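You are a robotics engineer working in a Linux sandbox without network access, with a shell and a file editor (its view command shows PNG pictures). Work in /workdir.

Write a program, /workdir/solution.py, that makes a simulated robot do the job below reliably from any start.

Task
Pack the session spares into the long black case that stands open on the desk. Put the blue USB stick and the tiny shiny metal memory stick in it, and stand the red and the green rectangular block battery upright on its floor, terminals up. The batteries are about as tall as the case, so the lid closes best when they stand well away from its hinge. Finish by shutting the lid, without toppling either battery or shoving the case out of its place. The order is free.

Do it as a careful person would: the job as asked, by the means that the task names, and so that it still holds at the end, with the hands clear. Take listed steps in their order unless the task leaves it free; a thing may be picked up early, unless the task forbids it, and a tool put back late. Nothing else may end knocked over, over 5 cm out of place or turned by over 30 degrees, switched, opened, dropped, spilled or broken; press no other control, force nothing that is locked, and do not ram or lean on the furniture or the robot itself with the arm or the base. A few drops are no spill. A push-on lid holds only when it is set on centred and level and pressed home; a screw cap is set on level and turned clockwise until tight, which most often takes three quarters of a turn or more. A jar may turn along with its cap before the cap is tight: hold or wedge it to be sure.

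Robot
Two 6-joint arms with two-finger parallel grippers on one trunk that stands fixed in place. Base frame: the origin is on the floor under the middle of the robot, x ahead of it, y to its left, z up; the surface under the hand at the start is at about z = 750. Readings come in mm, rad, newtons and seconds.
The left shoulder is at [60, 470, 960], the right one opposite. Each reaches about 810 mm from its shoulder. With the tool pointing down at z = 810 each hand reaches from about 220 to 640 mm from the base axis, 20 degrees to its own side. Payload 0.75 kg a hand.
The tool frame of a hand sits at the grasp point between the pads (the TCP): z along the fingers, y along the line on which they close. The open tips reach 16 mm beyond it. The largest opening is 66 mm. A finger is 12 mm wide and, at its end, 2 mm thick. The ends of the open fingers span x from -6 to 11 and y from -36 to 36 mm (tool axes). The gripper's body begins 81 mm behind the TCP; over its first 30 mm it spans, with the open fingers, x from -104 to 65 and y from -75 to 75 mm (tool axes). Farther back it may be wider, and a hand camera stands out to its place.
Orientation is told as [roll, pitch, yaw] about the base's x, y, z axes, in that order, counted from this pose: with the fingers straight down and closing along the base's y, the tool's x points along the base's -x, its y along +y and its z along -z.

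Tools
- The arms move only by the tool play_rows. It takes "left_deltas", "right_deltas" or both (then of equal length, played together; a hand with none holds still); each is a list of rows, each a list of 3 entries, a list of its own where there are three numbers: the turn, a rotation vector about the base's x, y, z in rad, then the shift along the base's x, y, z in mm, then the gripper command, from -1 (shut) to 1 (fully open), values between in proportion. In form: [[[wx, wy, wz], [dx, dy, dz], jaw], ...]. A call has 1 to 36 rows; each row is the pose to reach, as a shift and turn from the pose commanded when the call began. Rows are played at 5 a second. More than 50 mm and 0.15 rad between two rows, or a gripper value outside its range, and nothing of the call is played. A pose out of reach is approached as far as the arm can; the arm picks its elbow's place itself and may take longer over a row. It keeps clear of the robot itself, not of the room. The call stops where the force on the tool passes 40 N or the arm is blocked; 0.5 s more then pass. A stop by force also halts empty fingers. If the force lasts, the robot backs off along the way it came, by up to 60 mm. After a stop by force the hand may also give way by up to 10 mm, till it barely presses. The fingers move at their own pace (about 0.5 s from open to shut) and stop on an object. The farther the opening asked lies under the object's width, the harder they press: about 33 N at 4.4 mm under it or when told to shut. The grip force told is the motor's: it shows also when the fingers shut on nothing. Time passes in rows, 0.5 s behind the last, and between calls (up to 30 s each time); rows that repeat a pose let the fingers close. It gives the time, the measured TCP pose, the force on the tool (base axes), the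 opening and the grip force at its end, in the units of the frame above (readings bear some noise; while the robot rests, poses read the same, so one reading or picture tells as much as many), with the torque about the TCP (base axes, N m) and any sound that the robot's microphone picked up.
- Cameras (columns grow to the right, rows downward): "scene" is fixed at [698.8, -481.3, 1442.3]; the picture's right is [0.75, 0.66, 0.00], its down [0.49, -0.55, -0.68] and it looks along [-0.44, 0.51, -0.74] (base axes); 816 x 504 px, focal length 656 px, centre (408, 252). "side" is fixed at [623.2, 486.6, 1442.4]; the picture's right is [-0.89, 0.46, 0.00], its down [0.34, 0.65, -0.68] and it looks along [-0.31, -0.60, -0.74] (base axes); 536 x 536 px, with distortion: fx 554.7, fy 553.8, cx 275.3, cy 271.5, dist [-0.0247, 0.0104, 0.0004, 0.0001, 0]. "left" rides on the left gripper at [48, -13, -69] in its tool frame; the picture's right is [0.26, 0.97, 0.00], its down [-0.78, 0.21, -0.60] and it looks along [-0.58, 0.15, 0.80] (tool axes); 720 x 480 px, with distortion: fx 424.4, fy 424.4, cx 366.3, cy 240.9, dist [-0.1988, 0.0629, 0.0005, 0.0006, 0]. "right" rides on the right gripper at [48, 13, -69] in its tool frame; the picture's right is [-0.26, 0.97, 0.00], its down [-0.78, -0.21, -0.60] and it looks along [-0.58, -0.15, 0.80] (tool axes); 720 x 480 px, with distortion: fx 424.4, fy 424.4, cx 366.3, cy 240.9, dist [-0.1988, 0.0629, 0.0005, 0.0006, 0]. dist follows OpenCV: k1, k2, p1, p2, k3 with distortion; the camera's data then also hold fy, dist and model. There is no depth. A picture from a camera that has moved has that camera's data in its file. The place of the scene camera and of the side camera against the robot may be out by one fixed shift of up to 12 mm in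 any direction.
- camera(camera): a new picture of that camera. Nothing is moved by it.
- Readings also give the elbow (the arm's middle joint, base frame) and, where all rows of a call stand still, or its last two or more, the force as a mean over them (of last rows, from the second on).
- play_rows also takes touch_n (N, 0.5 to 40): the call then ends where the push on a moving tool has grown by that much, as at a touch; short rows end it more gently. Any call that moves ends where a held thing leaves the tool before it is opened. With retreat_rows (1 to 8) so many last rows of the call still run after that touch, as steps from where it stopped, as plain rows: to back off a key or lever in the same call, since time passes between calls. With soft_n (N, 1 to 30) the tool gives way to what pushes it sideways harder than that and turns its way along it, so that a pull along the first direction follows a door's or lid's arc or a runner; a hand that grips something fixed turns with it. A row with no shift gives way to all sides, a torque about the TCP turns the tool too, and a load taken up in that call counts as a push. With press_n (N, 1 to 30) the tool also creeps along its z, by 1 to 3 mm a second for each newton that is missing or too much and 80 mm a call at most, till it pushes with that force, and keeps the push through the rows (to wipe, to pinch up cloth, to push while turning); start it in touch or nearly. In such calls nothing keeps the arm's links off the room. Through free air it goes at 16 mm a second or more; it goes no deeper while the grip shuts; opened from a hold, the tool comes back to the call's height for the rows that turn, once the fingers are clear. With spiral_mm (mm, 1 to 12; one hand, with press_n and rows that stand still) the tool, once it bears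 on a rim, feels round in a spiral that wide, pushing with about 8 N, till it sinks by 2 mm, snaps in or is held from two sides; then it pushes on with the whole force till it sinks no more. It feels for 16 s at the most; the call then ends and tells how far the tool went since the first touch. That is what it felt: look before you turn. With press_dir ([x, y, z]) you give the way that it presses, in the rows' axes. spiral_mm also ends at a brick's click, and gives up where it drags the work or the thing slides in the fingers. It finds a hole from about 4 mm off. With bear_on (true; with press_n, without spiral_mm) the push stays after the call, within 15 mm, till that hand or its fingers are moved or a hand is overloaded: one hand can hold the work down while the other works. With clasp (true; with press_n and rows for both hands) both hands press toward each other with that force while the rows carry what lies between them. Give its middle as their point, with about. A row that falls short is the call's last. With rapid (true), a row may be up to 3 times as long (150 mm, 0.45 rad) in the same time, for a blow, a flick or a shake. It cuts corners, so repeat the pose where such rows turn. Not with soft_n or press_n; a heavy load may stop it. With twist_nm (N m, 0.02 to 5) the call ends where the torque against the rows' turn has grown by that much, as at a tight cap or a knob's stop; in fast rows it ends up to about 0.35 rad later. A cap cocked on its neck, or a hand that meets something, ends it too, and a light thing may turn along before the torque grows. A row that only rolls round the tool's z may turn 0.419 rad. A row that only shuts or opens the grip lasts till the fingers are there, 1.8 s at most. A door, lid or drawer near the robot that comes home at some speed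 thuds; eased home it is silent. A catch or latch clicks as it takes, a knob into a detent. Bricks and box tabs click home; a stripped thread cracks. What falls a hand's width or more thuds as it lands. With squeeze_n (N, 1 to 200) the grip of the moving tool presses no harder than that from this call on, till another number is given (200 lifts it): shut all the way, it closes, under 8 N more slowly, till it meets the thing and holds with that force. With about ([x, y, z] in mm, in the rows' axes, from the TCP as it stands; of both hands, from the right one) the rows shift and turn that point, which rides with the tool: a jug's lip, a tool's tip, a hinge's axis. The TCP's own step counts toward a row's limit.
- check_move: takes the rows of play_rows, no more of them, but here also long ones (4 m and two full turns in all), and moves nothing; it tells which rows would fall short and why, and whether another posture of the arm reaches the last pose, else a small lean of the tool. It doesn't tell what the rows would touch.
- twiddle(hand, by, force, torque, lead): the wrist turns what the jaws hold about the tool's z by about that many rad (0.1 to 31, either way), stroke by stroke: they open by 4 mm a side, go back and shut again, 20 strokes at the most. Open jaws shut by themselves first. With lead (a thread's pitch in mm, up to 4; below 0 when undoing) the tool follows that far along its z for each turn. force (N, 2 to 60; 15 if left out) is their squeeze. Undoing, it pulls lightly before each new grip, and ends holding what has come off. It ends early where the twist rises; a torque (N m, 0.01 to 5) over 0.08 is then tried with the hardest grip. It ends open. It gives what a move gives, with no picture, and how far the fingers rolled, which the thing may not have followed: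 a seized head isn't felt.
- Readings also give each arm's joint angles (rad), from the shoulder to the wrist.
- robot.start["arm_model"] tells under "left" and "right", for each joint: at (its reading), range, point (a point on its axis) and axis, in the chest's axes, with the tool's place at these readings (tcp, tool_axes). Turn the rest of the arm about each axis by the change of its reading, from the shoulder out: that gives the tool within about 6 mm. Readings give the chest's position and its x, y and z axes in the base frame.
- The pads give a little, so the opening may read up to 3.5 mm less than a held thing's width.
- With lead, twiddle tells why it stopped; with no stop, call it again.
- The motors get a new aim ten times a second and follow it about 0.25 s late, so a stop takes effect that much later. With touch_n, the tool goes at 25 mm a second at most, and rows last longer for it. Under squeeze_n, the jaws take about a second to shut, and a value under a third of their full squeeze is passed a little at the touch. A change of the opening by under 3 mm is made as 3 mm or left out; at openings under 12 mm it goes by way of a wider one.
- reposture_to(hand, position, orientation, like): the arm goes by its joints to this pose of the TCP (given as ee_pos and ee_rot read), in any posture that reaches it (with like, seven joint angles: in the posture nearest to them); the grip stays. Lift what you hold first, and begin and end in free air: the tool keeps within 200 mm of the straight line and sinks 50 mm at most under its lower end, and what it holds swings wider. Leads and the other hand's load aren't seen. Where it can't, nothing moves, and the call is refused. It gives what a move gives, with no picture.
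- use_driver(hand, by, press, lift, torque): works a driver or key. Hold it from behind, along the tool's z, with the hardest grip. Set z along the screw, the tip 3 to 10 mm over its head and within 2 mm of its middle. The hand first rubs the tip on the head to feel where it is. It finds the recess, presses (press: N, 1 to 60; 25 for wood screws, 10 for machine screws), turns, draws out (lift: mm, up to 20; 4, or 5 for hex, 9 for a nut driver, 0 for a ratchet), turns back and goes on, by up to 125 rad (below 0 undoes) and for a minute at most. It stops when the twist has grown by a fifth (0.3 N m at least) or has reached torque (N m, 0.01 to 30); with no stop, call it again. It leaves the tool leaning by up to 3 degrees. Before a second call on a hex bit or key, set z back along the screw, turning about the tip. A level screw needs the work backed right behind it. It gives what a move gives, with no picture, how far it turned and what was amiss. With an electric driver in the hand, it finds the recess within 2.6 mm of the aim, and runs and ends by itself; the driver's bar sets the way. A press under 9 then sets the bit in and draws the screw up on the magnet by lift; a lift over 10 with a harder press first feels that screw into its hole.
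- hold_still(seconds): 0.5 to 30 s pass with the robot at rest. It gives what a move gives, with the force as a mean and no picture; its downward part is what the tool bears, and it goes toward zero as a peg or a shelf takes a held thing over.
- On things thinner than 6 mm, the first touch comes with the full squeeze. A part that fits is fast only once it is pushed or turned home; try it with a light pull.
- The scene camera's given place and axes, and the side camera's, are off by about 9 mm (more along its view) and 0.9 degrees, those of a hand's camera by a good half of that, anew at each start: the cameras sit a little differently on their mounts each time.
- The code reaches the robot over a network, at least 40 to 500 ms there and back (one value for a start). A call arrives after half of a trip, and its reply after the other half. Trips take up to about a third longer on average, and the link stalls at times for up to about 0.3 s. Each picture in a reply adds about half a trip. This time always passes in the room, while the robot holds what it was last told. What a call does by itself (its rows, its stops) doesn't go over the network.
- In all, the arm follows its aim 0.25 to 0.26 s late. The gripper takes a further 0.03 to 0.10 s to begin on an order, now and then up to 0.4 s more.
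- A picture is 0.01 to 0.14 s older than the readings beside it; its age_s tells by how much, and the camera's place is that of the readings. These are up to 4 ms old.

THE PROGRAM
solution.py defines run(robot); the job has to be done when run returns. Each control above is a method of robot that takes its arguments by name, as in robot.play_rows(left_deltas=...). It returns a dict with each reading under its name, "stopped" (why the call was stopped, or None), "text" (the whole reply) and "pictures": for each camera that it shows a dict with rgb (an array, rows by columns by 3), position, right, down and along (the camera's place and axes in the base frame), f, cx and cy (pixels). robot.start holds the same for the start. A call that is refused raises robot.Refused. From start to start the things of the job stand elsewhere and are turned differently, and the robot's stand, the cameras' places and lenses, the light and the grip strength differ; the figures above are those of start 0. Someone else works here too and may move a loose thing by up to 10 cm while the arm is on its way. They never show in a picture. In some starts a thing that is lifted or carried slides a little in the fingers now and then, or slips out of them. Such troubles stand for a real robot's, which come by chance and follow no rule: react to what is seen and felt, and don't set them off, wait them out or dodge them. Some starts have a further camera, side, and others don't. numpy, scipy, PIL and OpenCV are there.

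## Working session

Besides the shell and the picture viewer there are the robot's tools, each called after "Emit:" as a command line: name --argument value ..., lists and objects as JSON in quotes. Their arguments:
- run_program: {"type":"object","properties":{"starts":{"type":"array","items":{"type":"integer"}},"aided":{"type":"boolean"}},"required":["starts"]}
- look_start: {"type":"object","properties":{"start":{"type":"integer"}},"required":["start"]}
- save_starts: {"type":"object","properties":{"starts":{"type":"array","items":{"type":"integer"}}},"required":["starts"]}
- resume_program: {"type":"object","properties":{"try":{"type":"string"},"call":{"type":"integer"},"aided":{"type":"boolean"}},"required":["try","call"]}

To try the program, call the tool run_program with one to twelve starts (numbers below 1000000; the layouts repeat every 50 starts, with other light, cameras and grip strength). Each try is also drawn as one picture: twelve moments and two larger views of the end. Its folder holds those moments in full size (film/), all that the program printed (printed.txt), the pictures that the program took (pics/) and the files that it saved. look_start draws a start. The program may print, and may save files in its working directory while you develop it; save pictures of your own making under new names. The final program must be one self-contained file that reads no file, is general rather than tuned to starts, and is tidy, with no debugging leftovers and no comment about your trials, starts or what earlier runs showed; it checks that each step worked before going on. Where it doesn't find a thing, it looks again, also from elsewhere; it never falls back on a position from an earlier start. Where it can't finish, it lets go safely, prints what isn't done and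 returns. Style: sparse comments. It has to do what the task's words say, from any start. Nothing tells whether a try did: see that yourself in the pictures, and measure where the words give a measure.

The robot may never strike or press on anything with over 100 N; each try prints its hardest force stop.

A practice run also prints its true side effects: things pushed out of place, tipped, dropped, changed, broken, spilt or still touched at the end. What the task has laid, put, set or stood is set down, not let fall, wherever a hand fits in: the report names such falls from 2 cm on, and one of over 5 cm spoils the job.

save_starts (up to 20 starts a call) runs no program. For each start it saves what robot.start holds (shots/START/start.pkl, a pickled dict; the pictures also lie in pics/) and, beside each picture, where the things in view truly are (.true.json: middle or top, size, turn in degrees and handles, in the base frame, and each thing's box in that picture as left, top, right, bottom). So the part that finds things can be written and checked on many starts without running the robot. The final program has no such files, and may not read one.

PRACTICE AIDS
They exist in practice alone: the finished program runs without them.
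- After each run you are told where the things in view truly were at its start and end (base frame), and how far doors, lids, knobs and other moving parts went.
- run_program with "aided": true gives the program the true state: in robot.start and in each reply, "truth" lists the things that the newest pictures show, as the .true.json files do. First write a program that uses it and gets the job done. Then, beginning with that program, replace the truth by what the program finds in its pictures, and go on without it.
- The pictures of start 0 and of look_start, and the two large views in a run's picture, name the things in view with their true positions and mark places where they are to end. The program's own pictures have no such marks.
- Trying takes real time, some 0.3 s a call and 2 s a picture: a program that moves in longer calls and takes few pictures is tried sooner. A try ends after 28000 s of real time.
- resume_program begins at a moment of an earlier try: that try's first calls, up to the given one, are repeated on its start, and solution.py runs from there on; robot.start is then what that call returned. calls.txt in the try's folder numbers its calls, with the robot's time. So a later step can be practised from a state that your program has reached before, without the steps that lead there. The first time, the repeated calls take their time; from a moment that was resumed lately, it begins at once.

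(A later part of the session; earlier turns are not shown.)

```bash
cd /workdir && cat src/a_*.py src/b_*.py
```

```text
"""Pack two sticks and two block batteries into the open case and shut its lid."""
import heapq
from itertools import islice

import cv2
import numpy as np
from scipy import ndimage
from scipy.sparse.csgraph import dijkstra
from scipy.spatial.transform import Rotation

DESK = 750.0
UP = np.array([0.0, 0.0, 1.0])
DOWNWARD = np.diag([-1.0, 1.0, -1.0])
CUBE = np.array([[a, b, c] for a in (-1, 1) for b in (-1, 1) for c in (-1, 1)], float)
HANDS = ("left", "right")
WIDEST = 66.0


def turn(vector):
    return Rotation.from_rotvec(vector).as_matrix()


def turn_of(matrix):
    return Rotation.from_matrix(matrix).as_rotvec()


def yawed(angle):
    return turn(np.multiply.outer(angle, UP))


def pitched(angle):
    return turn(np.multiply.outer(angle, [0.0, 1.0, 0.0]))


def rolled(angle):
    return turn(np.multiply.outer(angle, [1.0, 0.0, 0.0]))


def combinations(*choices):
    return np.array(np.meshgrid(*choices), float).reshape(len(choices), -1)


def aimed(yaw, roll=0.0, pitch=0.0):
    """Tool attitude from angles in degrees, counted from fingers straight down."""
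    return turn(np.radians([roll, pitch, 0.0])) @ yawed(np.radians(yaw)) @ DOWNWARD


def unit(v):
    return v / (np.linalg.norm(v, axis=-1, keepdims=True) + 1e-12)


def dot(a, b):
    return (a * b).sum(-1)


def apply(matrix, v):
    return (matrix @ v[..., None])[..., 0]


def skew(v):
    return np.cross(np.eye(3), v[..., None, :])


def proper(matrix):
    u, _, vt = np.linalg.svd(matrix)
    return u @ vt


def blur(image, sigma):
    return cv2.GaussianBlur(image, (0, 0), sigma)


def disk(radius):
    return cv2.getStructuringElement(cv2.MORPH_ELLIPSE, (2 * radius + 1, 2 * radius + 1))


def ramp(value, low, high):
    return np.clip((value - low) / (high - low), 0, 1)


class Box:
    """A solid block; its turn and centre may be stacks of several poses."""

    def __init__(self, centre, size, R=np.eye(3)):
        self.centre, self.half, self.R = np.asarray(centre, float), np.asarray(size, float) / 2, R

    def moved(self, R, p):
        return Box(apply(R, self.centre) + p, 2 * self.half, R @ self.R)

    def turned_round(self):
        return Box(self.centre, 2 * self.half, yawed(np.pi) @ self.R)

    def grown(self, by):
        return Box(self.centre, 2 * (self.half + by), self.R)

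    def corners(self):
        return self.centre + (CUBE * self.half) @ self.R.T

    def surface(self, step):
        grid = np.meshgrid(*[np.linspace(-1, 1, int(2 * half / step) + 2) for half in self.half])
        grid = np.stack(grid, -1).reshape(-1, 3)
        return self.centre + (grid[np.abs(grid).max(1) == 1] * self.half) @ self.R.T

    def distance(self, columns):
        """Distances of points, given as three rows of coordinates; 0 inside."""
        beyond = np.abs(self.R.T.astype(np.float32) @ columns - np.float32(self.centre @ self.R)[:, None])
        beyond = np.maximum(beyond - np.float32(self.half)[:, None], 0) ** 2
        return np.sqrt(beyond[0] + beyond[1] + beyond[2])

    def entry(self, origin, rays):
        """How far along each ray it is first met."""
        start, along = (origin - self.centre) @ self.R, rays @ self.R + 1e-9
        near = ((-np.sign(along) * self.half - start) / along).max(-1)
        far = ((np.sign(along) * self.half - start) / along).min(-1)
        return np.where((near < far) & (far > 0), near, 1e4)


class Trouble(Exception):
    """A step did not go as planned."""


class Arm:
    """Kinematics of one arm, with the errors between its readings and its true pose."""

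    JOINTS = [0, 1, 3, 4, 5, 6]
    SAGGING = [1, 2, 3, 4]

    def __init__(self, name, start):
        model = start["arm_model"][name]
        chest = np.array(start["chest position"])
        self.name = name
        self.side = 1 if name == "left" else -1
        self.at = np.array(model["at"])[self.JOINTS]
        self.range = np.array(model["range"])[self.JOINTS]
        self.axes = unit(np.array(model["axis"])[self.JOINTS])
        self.points = np.array(model["point"])[self.JOINTS] + chest
        self.tcp = np.array(model["tcp"]) + chest
        self.attitude = proper(np.array(model["tool_axes"]).T)
        self.shoulder, elbow, wrist = self.points[[1, 2, 4]]
        self.lengths = np.linalg.norm([elbow - self.shoulder, wrist - elbow, self.tcp - wrist], axis=1)
        self.signs = np.sign([self.axes[0, 2], 1, 1, self.axes[3] @ (wrist - elbow), 1,
                              self.axes[5] @ self.attitude[:, 2]])
        self.zero = np.zeros(6)
        self.zero = self.at - self.solve(self.attitude, self.tcp)
        # joint offsets, sag under gravity, turn and shift of the camera on its mount
        self.errors = np.zeros(16)

    def chain(self, q):
        """Tool pose, joint axes and points on them, for joint angles q."""
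        R = np.broadcast_to(np.eye(3), q.shape[:-1] + (3, 3))
        t = np.zeros(q.shape[:-1] + (3,))
        axes, points = [], []
        for k, (axis, point) in enumerate(zip(self.axes, self.points)):
            axes.append(R @ axis)
            points.append(R @ point + t)
            R = R @ turn(np.multiply.outer(q[..., k] - self.at[k], axis))
            t = points[-1] - R @ point
        return R @ self.attitude, R @ self.tcp + t, np.stack(axes, -2), np.stack(points, -2)

    def solve(self, R, p):
        """Elbow-up joint angles for a tool pose; NaN where it is out of reach."""
        upper, fore, hand = self.lengths
        z = R[..., 2]
        wrist = p - hand * z - self.shoulder
        azimuth = np.arctan2(wrist[..., 1], wrist[..., 0])
        span = np.linalg.norm(wrist, axis=-1)
        with np.errstate(invalid="ignore"):
            lean = np.arccos(wrist[..., 2] / span) - np.arccos((upper ** 2 + span ** 2 - fore ** 2) / (2 * upper * span))
            bend = np.arccos((span ** 2 - upper ** 2 - fore ** 2) / (2 * upper * fore))
        c, s, slope = np.cos(azimuth), np.sin(azimuth), lean + bend
        forearm = np.stack([c * np.sin(slope), s * np.sin(slope), np.cos(slope)], -1)
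        level = np.stack([-s, c, 0 * c], -1)
        hinge = unit(np.cross(forearm, z))
        roll = np.arctan2(dot(np.cross(level, hinge), forearm), dot(level, hinge))
        pitch = np.arccos(np.clip(dot(forearm, z), -1, 1))
        spin = np.arctan2(dot(np.cross(hinge, R[..., 1]), z), dot(hinge, R[..., 1]))
        return np.stack([azimuth, lean, bend, roll, pitch, spin], -1) * self.signs + self.zero

    def moments(self, q):
        R, p, axes, points = self.chain(q)
        weight = p - R @ [25.0, 0.0, 110.0]
        return dot(np.cross(weight[..., None, :] - points, -UP), axes) / 300

    def offsets(self, q):
        sag = np.zeros(6)
        sag[self.SAGGING] = self.errors[6:10]
        return self.errors[:6] + sag * self.moments(q)

    def true_pose(self, R, p, q):
        """Where something on the hand truly is that is read at (R, p) with joint angles q."""
        read_R, read_p = self.chain(q)[:2]
        true_R, true_p = self.chain(q + self.offsets(q))[:2]
        change = true_R @ read_R.T
        return change @ R, change @ (p - read_p) + true_p


# Finger sections, from the tip back: distance, least and most x, inner and outer face.
FINGER = np.array([[0, -1, 9, 0, 2], [30, -12, 16, 3, 15], [52, -22, 27, 5, 25], [66, -27, 35, 5, 27],
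                   [76, -27, 35, 5, 27], [97, -17, 25, 5, 29]], float)
TIP_X, TIP_Z = 4.0, 16.0
# rail, housing, camera and wrist of a gripper, in the tool frame
GRIPPER = [Box([0, 0, -94], [64, 150, 26]), Box([-68, 0, -105], [72, 44, 48]), Box([48, 0, -88], [34, 50, 40]),
           Box([0, 0, -165], [56, 56, 116])]
MAP_ORIGIN, MAP_SHAPE = np.array([180.0, -520.0]), (600, 1040)


def finger_points(gap, side, step=6.0):
    """Points along the edges of one finger, in the tool frame."""
    back = np.r_[np.arange(0, FINGER[-1, 0], step), FINGER[-1, 0]]
    x0, x1, y0, y1 = (np.interp(back, FINGER[:, 0], FINGER[:, k]) for k in range(1, 5))
    return np.vstack([np.c_[x, side * (gap / 2 + y), TIP_Z - back] for x in (x0, x1) for y in (y0, y1)])


def fingertip_outline(gap):
    """Points on the outline of both fingertips, and points just inside of each."""
    s = np.linspace(2, 28, 14)[:, None]
    points, inner = [], []
    for side in (-1, 1):
        mirror = np.array([1, side, 1])
        end = np.array([8.97, gap / 2, TIP_Z]) - np.linspace(2, 7.8, 7)[:, None] * [1, 0, 0]
        rear = np.array([-0.87, gap / 2, TIP_Z]) + s * [-0.36, 0.1, -1]
        front = np.array([8.97, gap / 2 + 2.03, TIP_Z]) + s * [0.2, 0.43, -1]
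        for edge in (end, rear, front):
            points.append(np.stack([edge, edge + unit(edge[1] - edge[0])], 1) * mirror)
            inner.append(np.tile(np.array([3, gap / 2 + 2, 4]) * mirror, (len(edge), 1)))
    return np.vstack(points), np.vstack(inner)


def sample(image, pixels, outside=0.0):
    """Bilinear values of an image at pixels of any shape."""
    flat = np.asarray(pixels, np.float32).reshape(-1, 2)
    padded = np.full((-len(flat) % 1024 + len(flat), 2), -9, np.float32)
    padded[:len(flat)] = flat
    values = cv2.remap(image, padded.reshape(-1, 1024, 2), None, cv2.INTER_LINEAR, borderValue=(outside,) * 4)
    return values.reshape((-1,) + image.shape[2:])[:len(flat)].reshape(pixels.shape[:-1] + image.shape[2:])


class View:
    """One picture, with the best known pose of its camera."""

    def __init__(self, name, picture, reading, arm=None):
        self.name, self.arm = name, arm
        self.rgb = np.ascontiguousarray(picture["rgb"], np.uint8)
        self.focal = np.array([picture["f"], picture.get("fy", picture["f"])], float)
        self.centre = np.array([picture["cx"], picture["cy"]], float)
        self.dist = np.array(picture.get("dist", np.zeros(5)), float)
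        self.read_R = proper(np.array([picture["right"], picture["down"], picture["along"]], float).T)
        self.read_t = np.array(picture["position"], float)
        self.R, self.t = self.read_R, self.read_t
        self.reading = reading
        if arm:
            self.q, self.gap = joints_of(reading, arm), reading[name + "_finger_gap"]
            self.tool_R, self.tool_p = read_pose(reading, arm)
        self.sort_colours()

    def pixels(self, local):
        """Pixels of points in the camera's own axes; far off the picture where they can't be seen."""
        depth = np.maximum(local[..., 2], 1e-3)
        x, y = local[..., 0] / depth, local[..., 1] / depth
        r2 = np.minimum(x * x + y * y, 2.5)
        k1, k2, p1, p2, k3 = self.dist
        k = 1 + r2 * (k1 + r2 * (k2 + r2 * k3))
        x, y = np.clip(x, -5, 5), np.clip(y, -5, 5)
        bent = [x * k + 2 * p1 * x * y + p2 * (r2 + 2 * x * x), y * k + p1 * (r2 + 2 * y * y) + 2 * p2 * x * y]
        return np.stack(bent, -1) * self.focal + self.centre

    def project(self, points):
        return self.pixels((points - self.t) @ self.R)

    def rays(self, pixels):
        K = np.array([[self.focal[0], 0, self.centre[0]], [0, self.focal[1], self.centre[1]], [0, 0, 1]])
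        flat = cv2.undistortPointsIter(np.array(pixels, float).reshape(-1, 1, 2), K, self.dist, None, None, (3, 30, 1e-8))
        return np.c_[flat.reshape(-1, 2), np.ones(len(flat))] @ self.R.T

    def reach(self, z):
        """The depth at which each line of sight comes down to a level."""
        return (z - self.t[2]) / np.minimum(self.sight[..., 2], -1e-3)

    def sort_colours(self):
        """How much each pixel is of each paint. Wood, grey and blue lie on one curve of hues."""
        light, warm, red = colours_of(blur(self.rgb.astype(np.float32), 0.9))
        off_curve = red - np.interp(warm - red, [-0.6, 0, 0.5, 0.9, 1.3, 2], [-0.45, 0.02, 0.29, 0.46, 0.53, 0.57])
        wood = np.interp(light, [1.5, 2.4, 4.3, 4.9, 5.15, 5.55], [0.8, 1.45, 1.4, 1.05, 0.72, 0.22])
        paints = {"red": ramp(off_curve - np.interp(light, [2.4, 3.0, 3.4], [0.6, 0.2, 0.05]), 0.03, 0.33),
                  "green": ramp(-off_curve - np.interp(light, [1.5, 2.4, 4.7, 5.0], [0.3, 0, 0, 0.18]), 0.05, 0.27),
                  "blue": ramp(-warm, 0.0, 0.28) * ramp(light, 2.0, 2.8),
                  "pale": ramp(warm / wood, 0.9, 0.4)}
        paints["grey"] = paints["pale"] * (1 - np.max([paints[name] for name in ("red", "green", "blue")], axis=0))
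        paints["black"] = (paints["grey"] + ramp(light, 4.9, 2.9)) / 2
        self.paints = {name: (255 * paint).astype(np.uint8) for name, paint in paints.items()}
        for name in ("red", "green", "blue"):
            small, wide = (disk(4), np.ones((55, 55))) if self.arm else (disk(2), np.ones((9, 9)))
            glare = cv2.morphologyEx(self.paints[name], cv2.MORPH_CLOSE, wide) * ramp(light, 4.8, 5.15) * paints["pale"]
            self.paints[name] = cv2.morphologyEx(np.maximum(self.paints[name], glare.astype(np.uint8)), cv2.MORPH_CLOSE, small)

    def cover(self, solids, grow=0):
        """Mask of the pixels that convex solids cover; each is given by points on its edges."""
        mask = np.zeros(self.rgb.shape[:2], np.uint8)
        for points in solids:
            local = (points - self.t) @ self.R
            local = local[local[:, 2] > 2]
            if len(local) < 3:
                continue
            flat = np.clip(local[:, :2] / local[:, 2:], -30, 30).astype(np.float32)
            hull = cv2.convexHull(flat)[:, 0]
            rim = (hull[:, None] + np.linspace(0, 1, 16)[:, None] * (np.roll(hull, -1, 0) - hull)[:, None]).reshape(-1, 2)
            rim *= np.minimum(1, 4.5 / (np.abs(rim).max(1, keepdims=True) + 1e-6))
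            outline = self.pixels(np.c_[rim, np.ones(len(rim))])
            cv2.fillPoly(mask, [np.round(outline * 8).astype(np.int32)], 1, shift=3)
        return (cv2.dilate(mask, disk(grow)) if grow else mask) > 0

    def own_fingers(self, grow=6):
        if not self.arm:
            return np.zeros(self.rgb.shape[:2], bool)
        R, p = self.arm.true_pose(self.tool_R, self.tool_p, self.q)
        fingers = [finger_points(self.gap, side) for side in (-1, 1)]
        parts = [f[(f[:, 2] <= near) & (f[:, 2] >= far)] for f in fingers for near, far in ((16, -27), (-25, -90))]
        return self.cover([part @ R.T + p for part in parts], grow)

    def flatten(self, image, z=DESK, outside=0.0):
        """The image as seen from above on a level plane, at one pixel per mm."""
        rows, cols = MAP_SHAPE
        x, y = np.meshgrid(np.arange(-4, rows + 4, 4) + 1.5, np.arange(-4, cols + 4, 4) + 1.5, indexing="ij")
        coarse = self.project(np.stack([x + MAP_ORIGIN[0], y + MAP_ORIGIN[1], np.full(x.shape, z)], -1))
        fine = cv2.resize(coarse.astype(np.float32), None, fx=4, fy=4)[4:-4, 4:-4]
        return cv2.remap(image, fine, None, cv2.INTER_LINEAR, borderValue=(outside,) * 4)

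    def find_grain(self):
        """Fine texture of the bare desk, flattened, and where there is any."""
        height = self.t[2] - DESK
        flat = self.flatten(blur(self.rgb.astype(np.float32), max(0.3, 0.45 * self.focal[0] / height)))
        _, warm, red = colours_of(blur(flat, 1))
        bare = (warm > 0.95) & (red > 0.24 * warm) & (red < 0.3 + 0.33 * warm) & (flat[..., 0] > 14)
        bare = cv2.morphologyEx(bare.astype(np.uint8), cv2.MORPH_CLOSE, disk(1))
        bare &= self.flatten((~self.own_fingers()).astype(np.uint8))
        x, y = np.ogrid[:MAP_SHAPE[0], :MAP_SHAPE[1]]
        near = np.hypot(x + MAP_ORIGIN[0] - self.t[0], y + MAP_ORIGIN[1] - self.t[1]) < 2.2 * height
        bare = (cv2.erode(bare, disk(3)) * near).astype(np.float32)

        def mean(image, sigma):
            return blur(image * bare, sigma) / (blur(bare, sigma) + 1e-4)

        light = np.log(flat.sum(2) + 10)
        detail = (mean(light, 0.8) - mean(light, 3)) * bare
        self.grain = (40 * np.clip(detail / (np.sqrt(mean(detail ** 2, 6)) + 0.004), -3, 3)).astype(np.int8)
        self.bare = bare > 0
        self.grain_pose = self.R, self.t


def colours_of(rgb):
    logs = np.log(np.maximum(rgb, 0) + 3)
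    return logs.mean(-1), logs[..., 0] - logs[..., 2], logs[..., 0] - logs[..., 1]


def joints_of(reading, arm):
    return np.array(reading[arm.name + "_joint angles"])[arm.JOINTS]


def read_pose(reading, arm):
    R = Rotation.from_euler("xyz", reading[arm.name + "_ee_rot"]).as_matrix() @ DOWNWARD
    return R, np.array(reading[arm.name + "_ee_pos"], float)


def match_grain(a, b, reach, twist=0.0):
    """Rays of two views to the same spots of the desk, with the weight of each match."""
    half = 20
    first = a.grain.astype(np.float32)
    second = cv2.copyMakeBorder(b.grain.astype(np.float32), *[reach] * 4, cv2.BORDER_CONSTANT) + 0.01
    shared = cv2.blur((a.bare & b.bare).astype(np.float32), (2 * half, 2 * half))
    spots = np.argwhere(shared[2 * half:-2 * half:half, 2 * half:-2 * half:half] > 0.6) * half + 2 * half
    found = []
    for i, j in spots[::1 + len(spots) // 160]:
        warp = cv2.getRotationMatrix2D((float(j), float(i)), twist, 1) - [[0, 0, j - half], [0, 0, i - half]]
        patch = cv2.warpAffine(first, warp, (2 * half + 1,) * 2)
        score = cv2.matchTemplate(second[i - half:i + half + 2 * reach + 1, j - half:j + half + 2 * reach + 1],
                                  patch, cv2.TM_CCORR_NORMED)
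        _, peak, _, (x, y) = cv2.minMaxLoc(score)
        if peak < 0.35 or not (0 < x < 2 * reach and 0 < y < 2 * reach):
            continue
        n = score[y - 1:y + 2, x - 1:x + 2].astype(float)
        mixed = (n[2, 0] + n[0, 2] - n[2, 2] - n[0, 0]) / 4
        sharp = np.array([[2 * peak - n[2, 1] - n[0, 1], mixed], [mixed, 2 * peak - n[1, 2] - n[1, 0]]])
        if np.linalg.eigvalsh(sharp)[0] < 0.006:
            continue
        shift = np.linalg.solve(sharp, [(n[2, 1] - n[0, 1]) / 2, (n[1, 2] - n[1, 0]) / 2])
        if np.abs(shift).max() < 1.2:
            found.append([i, j, i + y - reach + shift[0], j + x - reach + shift[1], *np.linalg.cholesky(sharp).T.ravel()])
    if len(found) < 9:
        return None
    found = np.array(found)
    mapping, good = cv2.findHomography(found[:, :2], found[:, 2:4], cv2.RANSAC, 1.5 + reach / 30)
    if mapping is None or good.sum() < max(9 + reach // 12, 0.3 * len(found)):
        return None
    if np.abs(mapping[:2, :2] - np.eye(2)).max() > 0.9:
        return None
    found = found[good.ravel() > 0]
    rays = [(np.c_[spot + MAP_ORIGIN, np.full(len(spot), DESK)] - view.grain_pose[1]) @ view.grain_pose[0]
            for view, spot in ((a, found[:, :2]), (b, found[:, 2:4]))]
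    return rays[0], rays[1], 4 * found[:, 4:].reshape(-1, 2, 2)


class Calibration:
    """Finds the errors of the arms and cameras from the desk's grain and the fingertips in the pictures."""

    ARM_SPREAD = np.r_[0.03, 0.006, 0.008, 0.06, 0.05, 0.08, [0.007] * 4, [0.006] * 3, [4.0] * 3]
    FIXED_SPREAD = np.r_[[0.011] * 3, [8.0] * 3]
    HAND_SPREAD = np.r_[[0.002] * 3, [0.6] * 3]

    def __init__(self, arms):
        self.arms = arms
        self.views, self.matches, self.tips = [], {}, {}
        self.values = np.zeros(32)
        self.spread = np.tile(self.ARM_SPREAD, 2)
        self.doubt = self.spread

    def add(self, view):
        twins = [v for v in self.views if v.name == view.name and not v.arm]
        view.slot = twins[0].slot if twins else len(self.values)
        if not twins:
            self.values = np.r_[self.values, np.zeros(6)]
            self.spread = np.r_[self.spread, self.HAND_SPREAD if view.arm else self.FIXED_SPREAD]
        self.views.append(view)
        self.place(view)

    def place(self, view):
        """Set a view's pose from the present values; returns how it changes with them."""
        R, t = view.read_R, view.read_t
        change = np.zeros((6, len(self.values)))
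        change[:, view.slot:view.slot + 6] = np.eye(6)
        if view.arm:
            arm, first = view.arm, 16 * HANDS.index(view.name)
            R, t = arm.true_pose(turn(view.tool_R @ arm.errors[10:13]) @ R, t + view.tool_R @ arm.errors[13:], view.q)
            tool, _, axes, points = arm.chain(view.q + arm.offsets(view.q))
            twists = np.hstack([axes, np.cross(axes, t - points)]).T
            change[:, first:first + 6] = twists
            change[:, first + 6:first + 10] = (twists * arm.moments(view.q))[:, arm.SAGGING]
            change[:3, first + 10:first + 13] = change[3:, first + 13:first + 16] = tool
        slack = self.values[view.slot:view.slot + 6]
        view.R, view.t = turn(slack[:3]) @ R, t + slack[3:]
        return change

    def solve(self, rounds):
        count = len(self.views)
        for _ in range(rounds):
            change = np.vstack([self.place(view) for view in self.views])
            normal, slope = np.zeros((6 * count, 6 * count)), np.zeros(6 * count)
            for (i, j), (rays_i, rays_j, weight) in self.matches.items():
                (spot_i, move_i), (spot_j, move_j) = self.hits(self.views[i], rays_i), self.hits(self.views[j], rays_j)
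                miss = apply(weight, spot_i - spot_j)
                moves = weight @ np.concatenate([move_i, -move_j], 2)
                # misses count against the cameras' heights, or the whole scene would shrink
                moves[..., [5, 11]] -= miss[..., None] / (self.views[i].t[2] + self.views[j].t[2] - 2 * DESK)
                trusted = (moves / (1 + dot(miss, miss))[:, None, None]).reshape(-1, 12)
                index = np.r_[6 * i:6 * i + 6, 6 * j:6 * j + 6]
                normal[np.ix_(index, index)] += trusted.T @ moves.reshape(-1, 12)
                slope[index] += trusted.T @ miss.ravel()
            normal = change.T @ normal @ change + np.diag(self.spread ** -2.0)
            slope = change.T @ slope + self.values / self.spread ** 2
            for name, (information, mount) in self.tips.items():
                index = np.arange(10, 16) + 16 * HANDS.index(name)
                normal[np.ix_(index, index)] += information
                slope[index] += information @ (self.values[index] - mount)
            self.values = self.values - np.linalg.solve(normal, slope)
            for k, name in enumerate(HANDS):
                self.arms[name].errors = self.values[16 * k:16 * k + 16]
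        self.doubt = np.sqrt(np.diag(np.linalg.inv(normal)))
        for view in self.views:
            self.place(view)

    @staticmethod
    def hits(view, rays):
        rays = rays @ view.R.T
        rays = rays * ((DESK - view.t[2]) / rays[:, 2:])
        onto = np.concatenate([np.broadcast_to(np.eye(2), (len(rays), 2, 2)), -rays[:, :2, None] / rays[:, 2:, None]], 2)
        return (view.t + rays)[:, :2], np.concatenate([-onto @ skew(rays), onto], 2)

    def link(self, i, reach, partners, twists=(0,)):
        view = self.views[i]
        others = [j for j, v in enumerate(self.views) if j != i and hasattr(v, "bare") and v.slot != view.slot]
        shared = {j: (view.bare[::4, ::4] & self.views[j].bare[::4, ::4]).sum() for j in others}
        for j in sorted(others, key=shared.get, reverse=True)[:partners]:
            if (j, i) in self.matches or shared[j] < 150:
                continue
            found = [match_grain(view, self.views[j], reach, twist) for twist in twists]
            found = [match for match in found if match]
            if found:
                self.matches[i, j] = max(found, key=lambda match: len(match[0]))

    def support(self, i):
        return sum(len(match[0]) for pair, match in self.matches.items() if i in pair)

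    def restart(self):
        """Calibrate from all pictures so far, however far off the poses still are."""
        for name in HANDS:
            self.find_fingertips(name)
        for reach, twists in ((52, (-5, 0, 5)), (20, (0,)), (5, (0,))):
            self.solve(1)
            self.matches = {}
            for view in self.views:
                view.find_grain()
            for i in range(len(self.views)):
                self.link(i, reach, 5, twists)
            self.solve(12)

    def refine(self, view):
        view.find_grain()
        self.link(self.views.index(view), 8, 4)
        self.solve(3)

    def find_fingertips(self, name):
        """Where the camera sits on the hand, from the outline of the open fingers."""
        views = [v for v in self.views if v.name == name and v.gap > 60]
        view = views[0]
        given_R = Rotation.from_matrix([v.tool_R.T @ v.read_R for v in views]).mean().as_matrix()
        given_t = np.median([v.tool_R.T @ (v.read_t - v.tool_p) for v in views], axis=0)
        edges, inner = fingertip_outline(np.median([v.gap for v in views]))
        light = np.sqrt(blur(np.percentile([v.rgb[..., 0] for v in views], 85, axis=0).astype(np.float32), 0.8))

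        def seen(mount, points):
            return view.pixels((points - given_t - mount[..., None, 3:]) @ turn(mount[..., :3]) @ given_R)

        mount = np.zeros(6)
        along = unit(seen(mount, edges[:, 1]) - seen(mount, edges[:, 0]))
        across = np.c_[-along[:, 1], along[:, 0]]
        across *= np.sign(dot(across, seen(mount, edges[:, 0]) - seen(mount, inner)))[:, None]
        steps = np.arange(-13, 13.1, 0.75)
        shifts = np.stack(np.meshgrid(steps, steps, steps[::2]), -1).reshape(-1, 3)
        shifts = np.c_[0 * shifts, shifts]
        spots = seen(shifts, edges[:, 0])
        rise = sample(light, spots + 3 * across) - sample(light, spots - 3 * across)
        mount = shifts[np.clip(rise, -2, 4).mean(1).argmax()]
        nudges = np.diag([1e-4] * 3 + [1e-2] * 3)
        for reach in (5, 3, 2, 2):
            offsets = np.arange(-reach - 0.5, reach + 0.6, 0.25)
            spots = seen(mount, edges[:, 0])
            profile = sample(light, spots[:, None] + offsets[:, None] * across[:, None]) ** 2
            rise = profile[:, 4:] - profile[:, :-4]
            peak = np.maximum(rise - 0.6 * rise.max(1, keepdims=True), 0) + 1e-6
            miss = dot(peak, offsets[2:-2]) / peak.sum(1)
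            weight = (rise.max(1) > 10) / (1 + (3 * miss / reach) ** 2)
            moves = (dot(seen(mount + nudges, edges[:, 0]) - spots, across) / nudges.sum(1)[:, None]).T
            information = moves.T * weight @ moves
            prior = np.diag(self.ARM_SPREAD[10:] ** -2.0)
            mount = mount + np.linalg.solve(information + prior, moves.T @ (weight * miss) - prior @ mount)
        if weight.mean() > 0.4:
            self.tips[name] = information, mount
```

```bash
cd /workdir && cat src/c_*.py src/d_*.py
```

```text
class Rig:
    """Moves the arms along paths of true joint angles, and takes calibrated pictures."""

    # how far a joint trails its command: by friction, and by its share of the hand's weight
    FRICTION = np.array([3, 16.5, 6.5, 2.4, 3, 4]) / 1000
    SAG = np.array([0, -16, -3, -19, -14, 0]) / 1000

    def __init__(self, robot):
        self.robot, self.reading = robot, robot.start
        self.arms = {name: Arm(name, robot.start) for name in HANDS}
        self.calibration = Calibration(self.arms)
        self.fixed = [name for name in robot.start["pictures"] if name not in HANDS]
        self.clicked = False
        for arm in self.arms.values():
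            arm.opening, arm.way = WIDEST, np.zeros(6)
            self.track(arm)
        for name in HANDS:
            self.calibration.add(View(name, robot.start["pictures"][name], self.reading, self.arms[name]))

    def track(self, arm):
        """Reckon the commanded pose from the readings of an arm that rests in free air."""
        arm.goal = joints_of(self.reading, arm)
        arm.command = arm.goal + self.FRICTION * arm.way + self.SAG * arm.moments(arm.goal)

    def joints(self, arm):
        q = joints_of(self.reading, arm)
        return q + arm.offsets(q)

    def pose(self, arm):
        return arm.chain(self.joints(arm))[:2]

    def other(self, arm):
        return next(other for other in self.arms.values() if other is not arm)

    def gap(self, arm):
        return self.reading[arm.name + "_finger_gap"]

    def commands(self, arm, path, step):
        """Commanded joint angles, row by row, that make the arm follow a path."""
        commands, way = [arm.command], arm.way
        goals = resample(arm, np.vstack([arm.goal, path - arm.offsets(path)]), step, min(step / 200, 0.11))
        for goal, change in zip(goals[1:], np.diff(goals, axis=0)):
            way = np.clip(way + change / 0.002, -1, 1)
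            commands.append(goal + self.FRICTION * way + self.SAG * arm.moments(goal))
        arm.goal, arm.way = goals[-1], way
        return resample(arm, np.array(commands), 45, 0.135)[1:]

    def send(self, rows):
        try:
            self.reading = self.robot.play_rows(**{arm.name + "_deltas": deltas for arm, deltas in rows.items()})
        except self.robot.Refused as refusal:
            raise Trouble(f"a move was refused: {refusal}")
        self.clicked |= "click" in str(self.reading.get("heard"))
        if self.reading["stopped"]:
            for arm in rows:
                arm.goal = arm.command = joints_of(self.reading, arm)
                arm.way = np.clip(-self.SAG * arm.moments(arm.goal) / self.FRICTION, -1, 1)
            raise Trouble(self.reading["stopped"])

    def move(self, paths, step=25.0, touching=False):
        """Play paths, with rows at most step mm apart; a move that ends touching keeps its push."""
        commands = {arm: self.commands(arm, np.atleast_2d(path), step) for arm, path in paths.items()}
        count = max(map(len, commands.values())) + 1
        for first in range(0, count, 36):
            rows = {}
            for arm, qs in commands.items():
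                part = qs[np.minimum(np.arange(first, min(first + 36, count)), len(qs) - 1)]
                R, p = arm.chain(np.vstack([arm.command, part]))[:2]
                rows[arm] = [[list(w), list(d), jaw_of(arm.opening)] for w, d in zip(turn_of(R[1:] @ R[0].T), p[1:] - p[0])]
                arm.command = part[-1]
            self.send(rows)
            for arm in paths:
                if np.linalg.norm(arm.chain(arm.command)[1] - read_pose(self.reading, arm)[1]) > 65:
                    self.track(arm)
                    raise Trouble(f"the {arm.name} arm fell short")
        if not touching:
            for arm in paths:
                self.track(arm)

    def settle(self, arm, q, within=1.2):
        R, p = arm.chain(q)[:2]
        for _ in range(3):
            now_R, now_p = self.pose(arm)
            if np.linalg.norm(now_p - p) < within and np.linalg.norm(turn_of(now_R @ R.T)) < within / 100:
                break
            self.move({arm: q}, 8)

    def grip(self, arm, opening, rows=3):
        openings = np.r_[np.linspace(self.gap(arm), opening, rows + 1)[1:], opening]
        arm.opening = opening
        self.send({arm: [[[0.0] * 3, [0.0] * 3, jaw_of(width)] for width in openings]})

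    def look(self, name, refine=True):
        picture = self.robot.camera(camera=name)["pictures"][name]
        view = View(name, picture, self.reading, self.arms.get(name))
        self.calibration.add(view)
        if refine and view.arm:
            self.calibration.refine(view)
        return view

    def rest(self, arm):
        return arm.solve(aimed(-45 * arm.side), np.array([320, 380 * arm.side, DESK + 215]))

    def survey(self):
        """Look at the desk from several sides, calibrate with the pictures, and return those that could be placed."""
        arms, views = list(self.arms.values()), self.calibration.views
        calibrated = bool(self.calibration.matches)
        first = len(views) * calibrated
        for x, y, yaw, pitch in ((370, 230, 0, 0), (450, 250, 80, 0), (560, 230, 150, -20)):
            self.move({arm: arm.solve(aimed(-yaw * arm.side, 0, pitch), np.array([x, y * arm.side, DESK + 215]))
                       for arm in arms})
            for name in HANDS:
                self.look(name, calibrated)
        self.move({arm: self.rest(arm) for arm in arms})
        for name in list(HANDS) + self.fixed:
            self.look(name, calibrated)
        if calibrated:
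            return views[first:]
        self.calibration.restart()
        return [view for i, view in enumerate(views) if self.calibration.support(i)]


def jaw_of(opening):
    return float(np.clip(2 * opening / WIDEST - 1, -1, 1))


def resample(arm, path, step, angle):
    """A path of joint angles, filled in so that the tool's steps stay under a length and an angle."""
    R, p = arm.chain(path)[:2]
    turns = np.maximum(np.linalg.norm(turn_of(R[1:] @ R[:-1].transpose(0, 2, 1)), axis=1), 0.7 * np.abs(np.diff(path, axis=0)).max(1))
    counts = np.maximum(np.linalg.norm(np.diff(p, axis=0), axis=1) / step, turns / angle).astype(int) + 1
    return np.vstack([path[:1]] + [np.linspace(a, b, n + 1)[1:] for a, b, n in zip(path, path[1:], counts)])


FLOOR, RIM = DESK + 5, DESK + 52
HINGE = np.array([50.0, 0.0, RIM])
LID_WIDTH, LID_OPEN = 104.0, np.radians(115)
CELL = 6
SURE = 0.45


def outline_of(half):
    """Points on a block's twelve edges: place, direction, the two faces met there, and length stood for."""
    rows = []
    for a, b, c in ((0, 1, 2), (1, 2, 0), (2, 0, 1)):
        count = min(int(half[a] / 3.5) + 1, 10)
        for t in 0.85 * ((2 * np.arange(count) + 1) / count - 1):
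            for first in (np.eye(3)[b], -np.eye(3)[b]):
                for second in (np.eye(3)[c], -np.eye(3)[c]):
                    rows.append(np.r_[(t * np.eye(3)[a] + first + second) * half, np.eye(3)[a], first, second, 2 * half[a] / count])
    rows = np.array(rows)
    return rows[:, :3], rows[:, 3:6], rows[:, 6:9], rows[:, 9:12], rows[:, 12]


def contrast(view, box, outline, paint, reach, behind_case):
    """How much more paint lies inside than outside of a block's outline, by point; with weights and normals."""
    points, along, first, second, length = outline
    eye = (view.t - box.centre)[:, None] @ box.R
    normals = np.cross(along, unit(points - eye))
    weight = length * np.linalg.norm(normals, axis=-1) * ((dot(first, eye - points) > 0) != (dot(second, eye - points) > 0))
    normals = unit(normals) * np.sign(dot(normals, first + second))[..., None]
    to_camera = box.R.transpose(0, 2, 1) @ view.R
    local = (points - eye) @ to_camera
    pixels = view.pixels(local)
    outward = view.pixels(local + normals @ to_camera) - pixels
    scale = np.linalg.norm(outward, axis=-1, keepdims=True)
    weight = weight * np.minimum(scale[..., 0], 3) * (sample(view.clear, pixels) > 0)
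    if behind_case:
        weight = weight * (sample(view.depth, pixels / 3) > local[..., 2] - 3)
    outward = unit(outward) * np.maximum(reach * scale, 1.5)
    shades = sample(view.paints[paint], pixels + np.multiply.outer([-1, -0.4, 0.4, 1], outward)).astype(float)
    return (shades[0] + shades[1] - shades[2] - shades[3]) / 510, weight, normals


def crisp(slope, cross_slope, length):
    """How much of a stretch of this length along each row is a sharp edge."""
    edge = ramp(slope - 2 * cross_slope - ndimage.grey_opening(slope, (5, 1)), 0, 0.02)
    return np.abs(ndimage.uniform_filter(ndimage.maximum_filter(edge, (2 + (length < 20), 1)), (1, length - 3)))


class Fit:
    """Fits blocks, made from a few numbers by a function, to the outlines of one paint in several views."""

    def __init__(self, blocks, views, paint, behind_case=True, lowest=0.0):
        self.blocks, self.views, self.paint, self.behind_case, self.lowest = blocks, views, paint, behind_case, lowest
        self.outlines = None

    def terms(self, guesses, reach):
        boxes = self.blocks(guesses)
        self.outlines = self.outlines or [outline_of(box.half) for box in boxes]
        terms = []
        for box, outline in zip(boxes, self.outlines):
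            high = box.centre[:, 2:] + box.R[:, 2] @ outline[0].T > self.lowest
            for view in self.views:
                rise, weight, normals = contrast(view, box, outline, self.paint, reach, self.behind_case)
                terms.append((rise, weight * high, normals))
        return [np.concatenate(part, 1) for part in zip(*terms)]

    def scores(self, guesses, reach):
        rise, weight, _ = self.terms(guesses, reach)
        return dot(rise, weight) / (weight.sum(1) + 0.3 * weight.sum(1).max() + 10)

    def best(self, guesses, reach):
        return guesses[self.scores(guesses, reach).argmax()]

    def polish(self, guess, steps, reaches):
        """Climb by ever finer steps; steps are given for a reach of one mm."""
        moves = combinations(*[[0, -1, 1]] * len(guess)).T
        moves = moves[np.abs(moves).sum(1) <= 3] * steps
        for reach in reaches:
            for _ in range(6):
                before, guess = guess, self.best(guess + reach * moves, max(reach, 1.5))
                if np.array_equal(before, guess):
                    break
        return guess

    def quality(self, guess):
        """From 0 to 1: how well the outline shows, its worst side counting for half."""
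        rise, weight, normals = (part[0] for part in self.terms(guess[None], 4.0))
        sides = np.hstack([normals[:, :2], -normals[:, :2]]).argmax(1)
        by_side = (np.bincount(sides, rise * weight, 4) + 2) / (np.bincount(sides, weight, 4) + 5)
        return (rise @ weight / (weight.sum() + 15) + by_side.min()) / 2


class Case:
    """The case: its x runs from the front to the hinge, and its lid's angle is 0 when shut."""

    def __init__(self, numbers):
        x, y, yaw, self.angle = self.numbers = np.asarray(numbers, float)
        self.R, self.p = yawed(yaw), np.array([x, y, 0 * x]).T

    def opened(self, angle):
        return self if angle is None else Case([*self.numbers[:3], angle])

    def point(self, local):
        return np.asarray(local, float) @ self.R.T + self.p

    def local(self, points):
        return (points - self.p) @ self.R

    def body(self):
        return Box([0, 0, (DESK + RIM) / 2], [100, 220, RIM - DESK]).moved(self.R, self.p)

    def lid(self):
        shut = Box([-LID_WIDTH / 2, 0, 3], [LID_WIDTH, 220, 6])
        return shut.moved(pitched(self.angle), HINGE).moved(self.R, self.p)

    def walls(self):
        walls = [Box([47.5 * a, 107.5 * b, (DESK + RIM) / 2], [5 + 95 * abs(b), 5 + 215 * abs(a), RIM - DESK])
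                 for a, b in ((1, 0), (-1, 0), (0, 1), (0, -1))]
        return [wall.moved(self.R, self.p) for wall in walls]

    def holds(self, points):
        return (np.abs((points[..., :2] - self.p[:2]) @ self.R[:2, :2]) < [46, 106]).all(-1)


class Thing:
    """One of the things to pack. shown is the size of its upper part that has the paint."""

    def __init__(self, name, paint, size, shown, standing=False):
        self.name, self.paint, self.size, self.shown, self.standing = name, paint, np.array(size, float), shown, standing
        self.postures = [np.eye(3), rolled(np.pi / 2), pitched(np.pi / 2)][:3 if standing else 1]
        self.box, self.packed, self.tries = None, False, 0

    def height(self, posture):
        return np.abs(posture[2]) @ self.size

    def posture(self):
        return max(self.postures, key=lambda posture: abs(posture[2] @ self.box.R[2]))

    def toppled(self):
        return self.standing and self.box.R[2, 2] < 0.5

    def settled(self, box, base):
        """Its block after it is let go on a level; a stick let go at a slant lies down flat."""
        R = box.R if self.standing else yawed(np.arctan2(box.R[1, 0], box.R[0, 0]))
        return Box([*box.centre[:2], base + self.height(R) / 2], self.size, R)


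class Scene:
    """What is known of the desk, from the views."""

    def __init__(self, rig):
        self.rig, self.case, self.clutter = rig, None, None
        self.things = [Thing("the red battery", "red", [26, 18, 48], [25.5, 17, 46], True),
                       Thing("the green battery", "green", [26, 18, 48], [25, 17, 46], True),
                       Thing("the USB stick", "blue", [70, 18, 9], [44, 16.5, 2]),
                       Thing("the memory stick", "grey", [40, 12, 5], [39.5, 11.5, 0.2])]

    def mask_robot(self, view):
        solids = []
        for arm in self.rig.arms.values():
            if arm is not view.arm:
                q = joints_of(view.reading, arm)
                R, p, _, points = arm.chain(q + arm.offsets(q))
                gap = view.reading[arm.name + "_finger_gap"]
                parts = [finger_points(gap, side) for side in (-1, 1)] + [box.corners() for box in GRIPPER]
                solids += [part @ R.T + p for part in parts]
                solids += [np.vstack([points[k] + 38 * CUBE, points[k + 1] + 38 * CUBE]) for k in (1, 2, 3)]
        clear = ~(view.own_fingers(8) | view.cover(solids, 3))
        view.clear = cv2.erode(clear.astype(np.uint8), disk(3), borderValue=0)
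        rows, cols = np.mgrid[:clear.shape[0]:3, :clear.shape[1]:3]
        view.sight = view.rays(np.c_[cols.ravel(), rows.ravel()]).reshape(rows.shape + (3,)).astype(np.float32)

    def mask_case(self, view):
        depth = np.min([box.entry(view.t, view.sight) for box in self.case.walls() + [self.case.lid()]], axis=0)
        view.depth = cv2.erode(depth.astype(np.float32), disk(1))

    def case_fit(self, views):
        def blocks(guesses):
            case = Case(guesses.T)
            return [case.body().grown(-0.75), case.lid().grown(-0.75)]
        return Fit(blocks, views, "black", False, RIM - 7)

    def find_case(self, views):
        def blocks(guesses):
            case = Case(guesses.T)
            return [Box([0, 0, RIM - 1], [100, 220, 2]).moved(case.R, case.p), case.lid()]

        rough, fine = Fit(blocks, views, "grey", False), self.case_fit(views)
        grid = combinations(np.arange(240, 621, 20), np.arange(-200, 201, 20), [-0.3, 0, 0.3], [LID_OPEN]).T
        guess = rough.polish(rough.best(grid, 22), [1, 1, 0.006, 0], [12, 6, 3])
        guess = fine.polish(guess, [1, 1, 0.006, 0], [3, 1.5, 0.7])
        say("case", guess * [1, 1, 57.3, 57.3], 100 * fine.scores(guess[None], 4.0)[0])
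        if fine.scores(guess[None], 4.0)[0] < 0.05:
            raise Trouble("the open case was not found")
        self.case = Case(guess)

    def case_moved(self, views):
        shifts = combinations(*[np.arange(-108, 109, 12)] * 2, [0], [0]).T
        scores, near = self.case_fit(views).scores(self.case.numbers + shifts, 12), np.abs(shifts).max(1) < 15
        say("watch", 100 * scores[near].max(), 100 * scores[~near].max())
        return scores[~near].max() > 1.2 * scores[near].max()

    def lid_raised(self, views):
        fit = Fit(lambda guesses: [Case(guesses.T).lid()], views, "black", False, RIM + 30)
        guesses = combinations(*self.case.numbers[:3], np.arange(1.0, 2.1, 0.05)).T
        say("lid", 100 * fit.scores(guesses, 6).max(), 57.3 * fit.best(guesses, 6)[3])
        return fit.scores(guesses, 6).max() > 0.1

    def fit_thing(self, thing, posture, spot, views):
        """The thing in one posture near a spot: how well it fits, from 0 to 1, and its block."""
        inside = self.case.holds(spot)
        base, height = FLOOR if inside else DESK, thing.height(posture)
        level = base + (height / 2 - posture[2, 2] if thing.standing else 0.6 * height)
        fit = Fit(lambda g: [Box(np.insert(g[:, :2], 2, level, 1), thing.shown, yawed(g[:, 2]) @ posture)],
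                  views, thing.paint, lowest=inside * (base + height - 20))
        guess = np.r_[spot[:2], 0]
        for shift, count, reach in ((7, 8, 7), (3, 12, 3)):
            nearby = combinations([-shift, 0, shift], [-shift, 0, shift], np.arange(count) * np.pi / count).T
            guess = fit.polish(fit.best(guess + nearby, reach), [1, 1, 0.05], [reach / 2, reach / 4, 0.5][:2 + (reach < 5)])
        box = Box([*guess[:2], base + height / 2], thing.size, yawed(guess[2]) @ posture)
        bonus = 0.3 * self.terminals(thing, box, views, 0) if inside and height > 40 else 0
        return fit.quality(guess) + bonus, box

    def trace(self, thing, views):
        """Like fit_thing, for bare metal on the case's floor, of which only the crisp edges show."""
        length, width = np.int32(thing.size[:2] // 2)
        grid = np.insert(np.mgrid[-115:116, -115:116].transpose(1, 2, 0), 2, FLOOR + thing.size[2], 2)
        found = [(0, None)]
        for view in views:
            if view.t[2] > FLOOR + 220:
                continue
            light = blur(colours_of(view.rgb.astype(np.float32) + 12)[0], 1.2)
            for R in yawed(np.radians(np.arange(0, 180, 4))):
                points = grid @ R.T + self.case.p
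                pixels = view.project(points)
                along, across = np.abs(np.gradient(sample(light, pixels))) * sample(view.clear, pixels) * self.case.holds(points)
                ends, sides = crisp(along, across, 2 * width), crisp(across.T, along.T, 2 * length).T
                score = np.sqrt(np.roll(sides, width, 1) * np.roll(sides, -width, 1))
                score *= (1 + np.roll(ends, length, 0) + np.roll(ends, -length, 0)) / 3
                centre = points.reshape(-1, 3)[score.argmax()] - thing.size[2] / 2 * UP
                found.append((score.max() - 0.2, Box(centre, thing.size, R)))
        return max(found, key=lambda item: item[0])

    def refit(self, thing, views):
        """How well a thing shows where it is thought to be, and its block as seen."""
        if thing.paint == "grey" and self.case.holds(thing.box.centre):
            return self.trace(thing, views)
        quality, box = self.fit_thing(thing, thing.posture(), thing.box.centre, views)
        return quality, box if box.R[:, 2] @ thing.box.R[:, 2] > 0 else box.turned_round()

    def terminals(self, thing, box, views, unseen):
        """From 0 to 1: how clearly both terminals show on the end of a battery that its z points to."""
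        top = box.centre + 22 * box.R[:, 2]
        marks = [[x + dx, dy, 0] for x in (-6.4, 6.4) for dx, dy in ((0, 0), (1.2, 0), (-1.2, 0), (0, 1.2), (0, -1.2))]
        marks += [[x, y, 0] for x in (-6, 0, 6) for y in (-6, 6)]
        x, y, yaw = combinations(range(-5, 6), range(-5, 6), [-0.2, 0, 0.2])
        points = top + (marks @ yawed(yaw) + np.c_[x, y, 0 * x][:, None]) @ box.R.T
        scores = []
        for view in views:
            pixels, depth = view.project(points), (top - view.t) @ view.R[:, 2]
            in_sight = sample(view.clear, pixels).mean() > 0.8 and depth < min(sample(view.depth, view.project(top) / 3) + 5, 220)
            if in_sight and unit(view.t - top) @ box.R[:, 2] > 0.45:
                colours = sample(np.log(blur(view.rgb.astype(np.float32), 1) + 10), pixels)
                odd = np.linalg.norm(colours - np.median(colours[:, 10:], 1)[:, None], axis=-1)
                marked = np.median(odd[:, :10].reshape(-1, 2, 5), -1).min(1) - odd[:, 10:].mean(1)
                scores.append((ramp(marked, 0, 0.4) * sample(view.paints[thing.paint], pixels[:, 10:]).mean(1) / 255).max())
        return max(scores, default=unseen)

    def spots(self, paint, level, views):
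        """Small patches of a paint on a level plane, the likeliest first."""
        total, weight = np.zeros(MAP_SHAPE, np.float32), np.full(MAP_SHAPE, 0.5, np.float32)
        for view in views:
            seen = view.clear * cv2.resize((view.reach(level) < view.depth).astype(np.uint8), view.clear.shape[::-1])
            total += view.flatten(view.paints[paint] * seen, level) / np.float32(255)
            weight += view.flatten(seen, level)
        share = (total / weight) ** 2
        patchy = blur(share, 4) - blur(share, 13)
        peaks = np.argwhere((patchy == cv2.dilate(patchy, np.ones((25, 25)))) & (patchy > 0.03))
        peaks = peaks[np.argsort(-patchy[tuple(peaks.T)])] + MAP_ORIGIN
        return peaks[np.linalg.norm(peaks - self.case.p[:2], axis=1) < 520]

    def search(self, thing, views):
        """The block of the best candidate for a thing; None if there is no good one."""
        metal = thing.paint == "grey"
        found = [self.trace(thing, views) if metal else (0, None)]
        for posture in thing.postures:
            spots = self.spots(thing.paint, DESK + 0.65 * thing.height(posture), views)
            spots = spots[~self.case.holds(spots)][:10] if metal else spots[:3]
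            found += [self.fit_thing(thing, posture, spot, views) for spot in spots]
        quality, box = max(found, key=lambda item: item[0])
        say("find", thing.name, [(q, b and b.centre) for q, b in sorted(found, key=lambda item: -item[0])[:2]])
        return box if quality > SURE else None

    def map_clutter(self, views):
        """Distances to whatever else stands on the desk, on a coarse grid: space that no view sees the desk through."""
        known = [box.corners() for box in [self.case.body(), self.case.lid()] + [t.box for t in self.things if t.box]]
        marks = []
        for view in views:
            odd = (np.max([view.paints[name] for name in ("grey", "red", "green")], axis=0) > 70) & (view.paints["blue"] < 128)
            fresh = view.clear * ~view.cover(known, 6)
            marks.append(np.dstack([fresh * odd, fresh * ~odd]).astype(np.uint8))

        def votes(height):
            flat = [view.flatten(mark, DESK + height)[CELL // 2::CELL, CELL // 2::CELL] for view, mark in zip(views, marks)]
            return np.moveaxis(sum(flat), -1, 0)

        odd, bare = votes(0)
        patches = ndimage.label((bare > 1) & (bare > 3 * odd))[0]
        desk = (patches == 1 + np.bincount(patches.ravel())[1:].argmax()).astype(np.uint8)
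        below = desk = cv2.erode(cv2.fillConvexPoly(0 * desk, cv2.convexHull(cv2.findNonZero(desk)), 1), disk(2))
        front = MAP_ORIGIN[0] + CELL * np.median(desk.argmax(0)[desk.any(0)])
        for view, mark in zip(views, marks):
            on_desk = view.t[0] + view.sight[..., 0] * view.reach(DESK) > front
            mark *= cv2.resize(on_desk.astype(np.uint8), mark.shape[1::-1])[..., None]
        levels = []
        for height in CELL * np.arange(0.5, 22):
            odd, bare = votes(height)
            levels.append((odd >= 2) & (odd > (1.5 if height < 40 else 4) * bare) & (below * desk > 0))
            below = cv2.dilate(np.any(levels[-3:], axis=0).astype(np.uint8), disk(1))
        filled = np.logical_or.accumulate(levels[::-1])[::-1]
        self.clutter = CELL * (ndimage.distance_transform_edt(~np.pad(filled, ((0, 12), (0, 0), (0, 0)))) - 0.5)

    def clutter_distance(self, columns):
        x, y, z = ((columns - np.float32([*MAP_ORIGIN, DESK])[:, None]) / CELL).astype(np.int32)
        return self.clutter.ravel()[np.ravel_multi_index((z, x, y), self.clutter.shape, "clip")]
```

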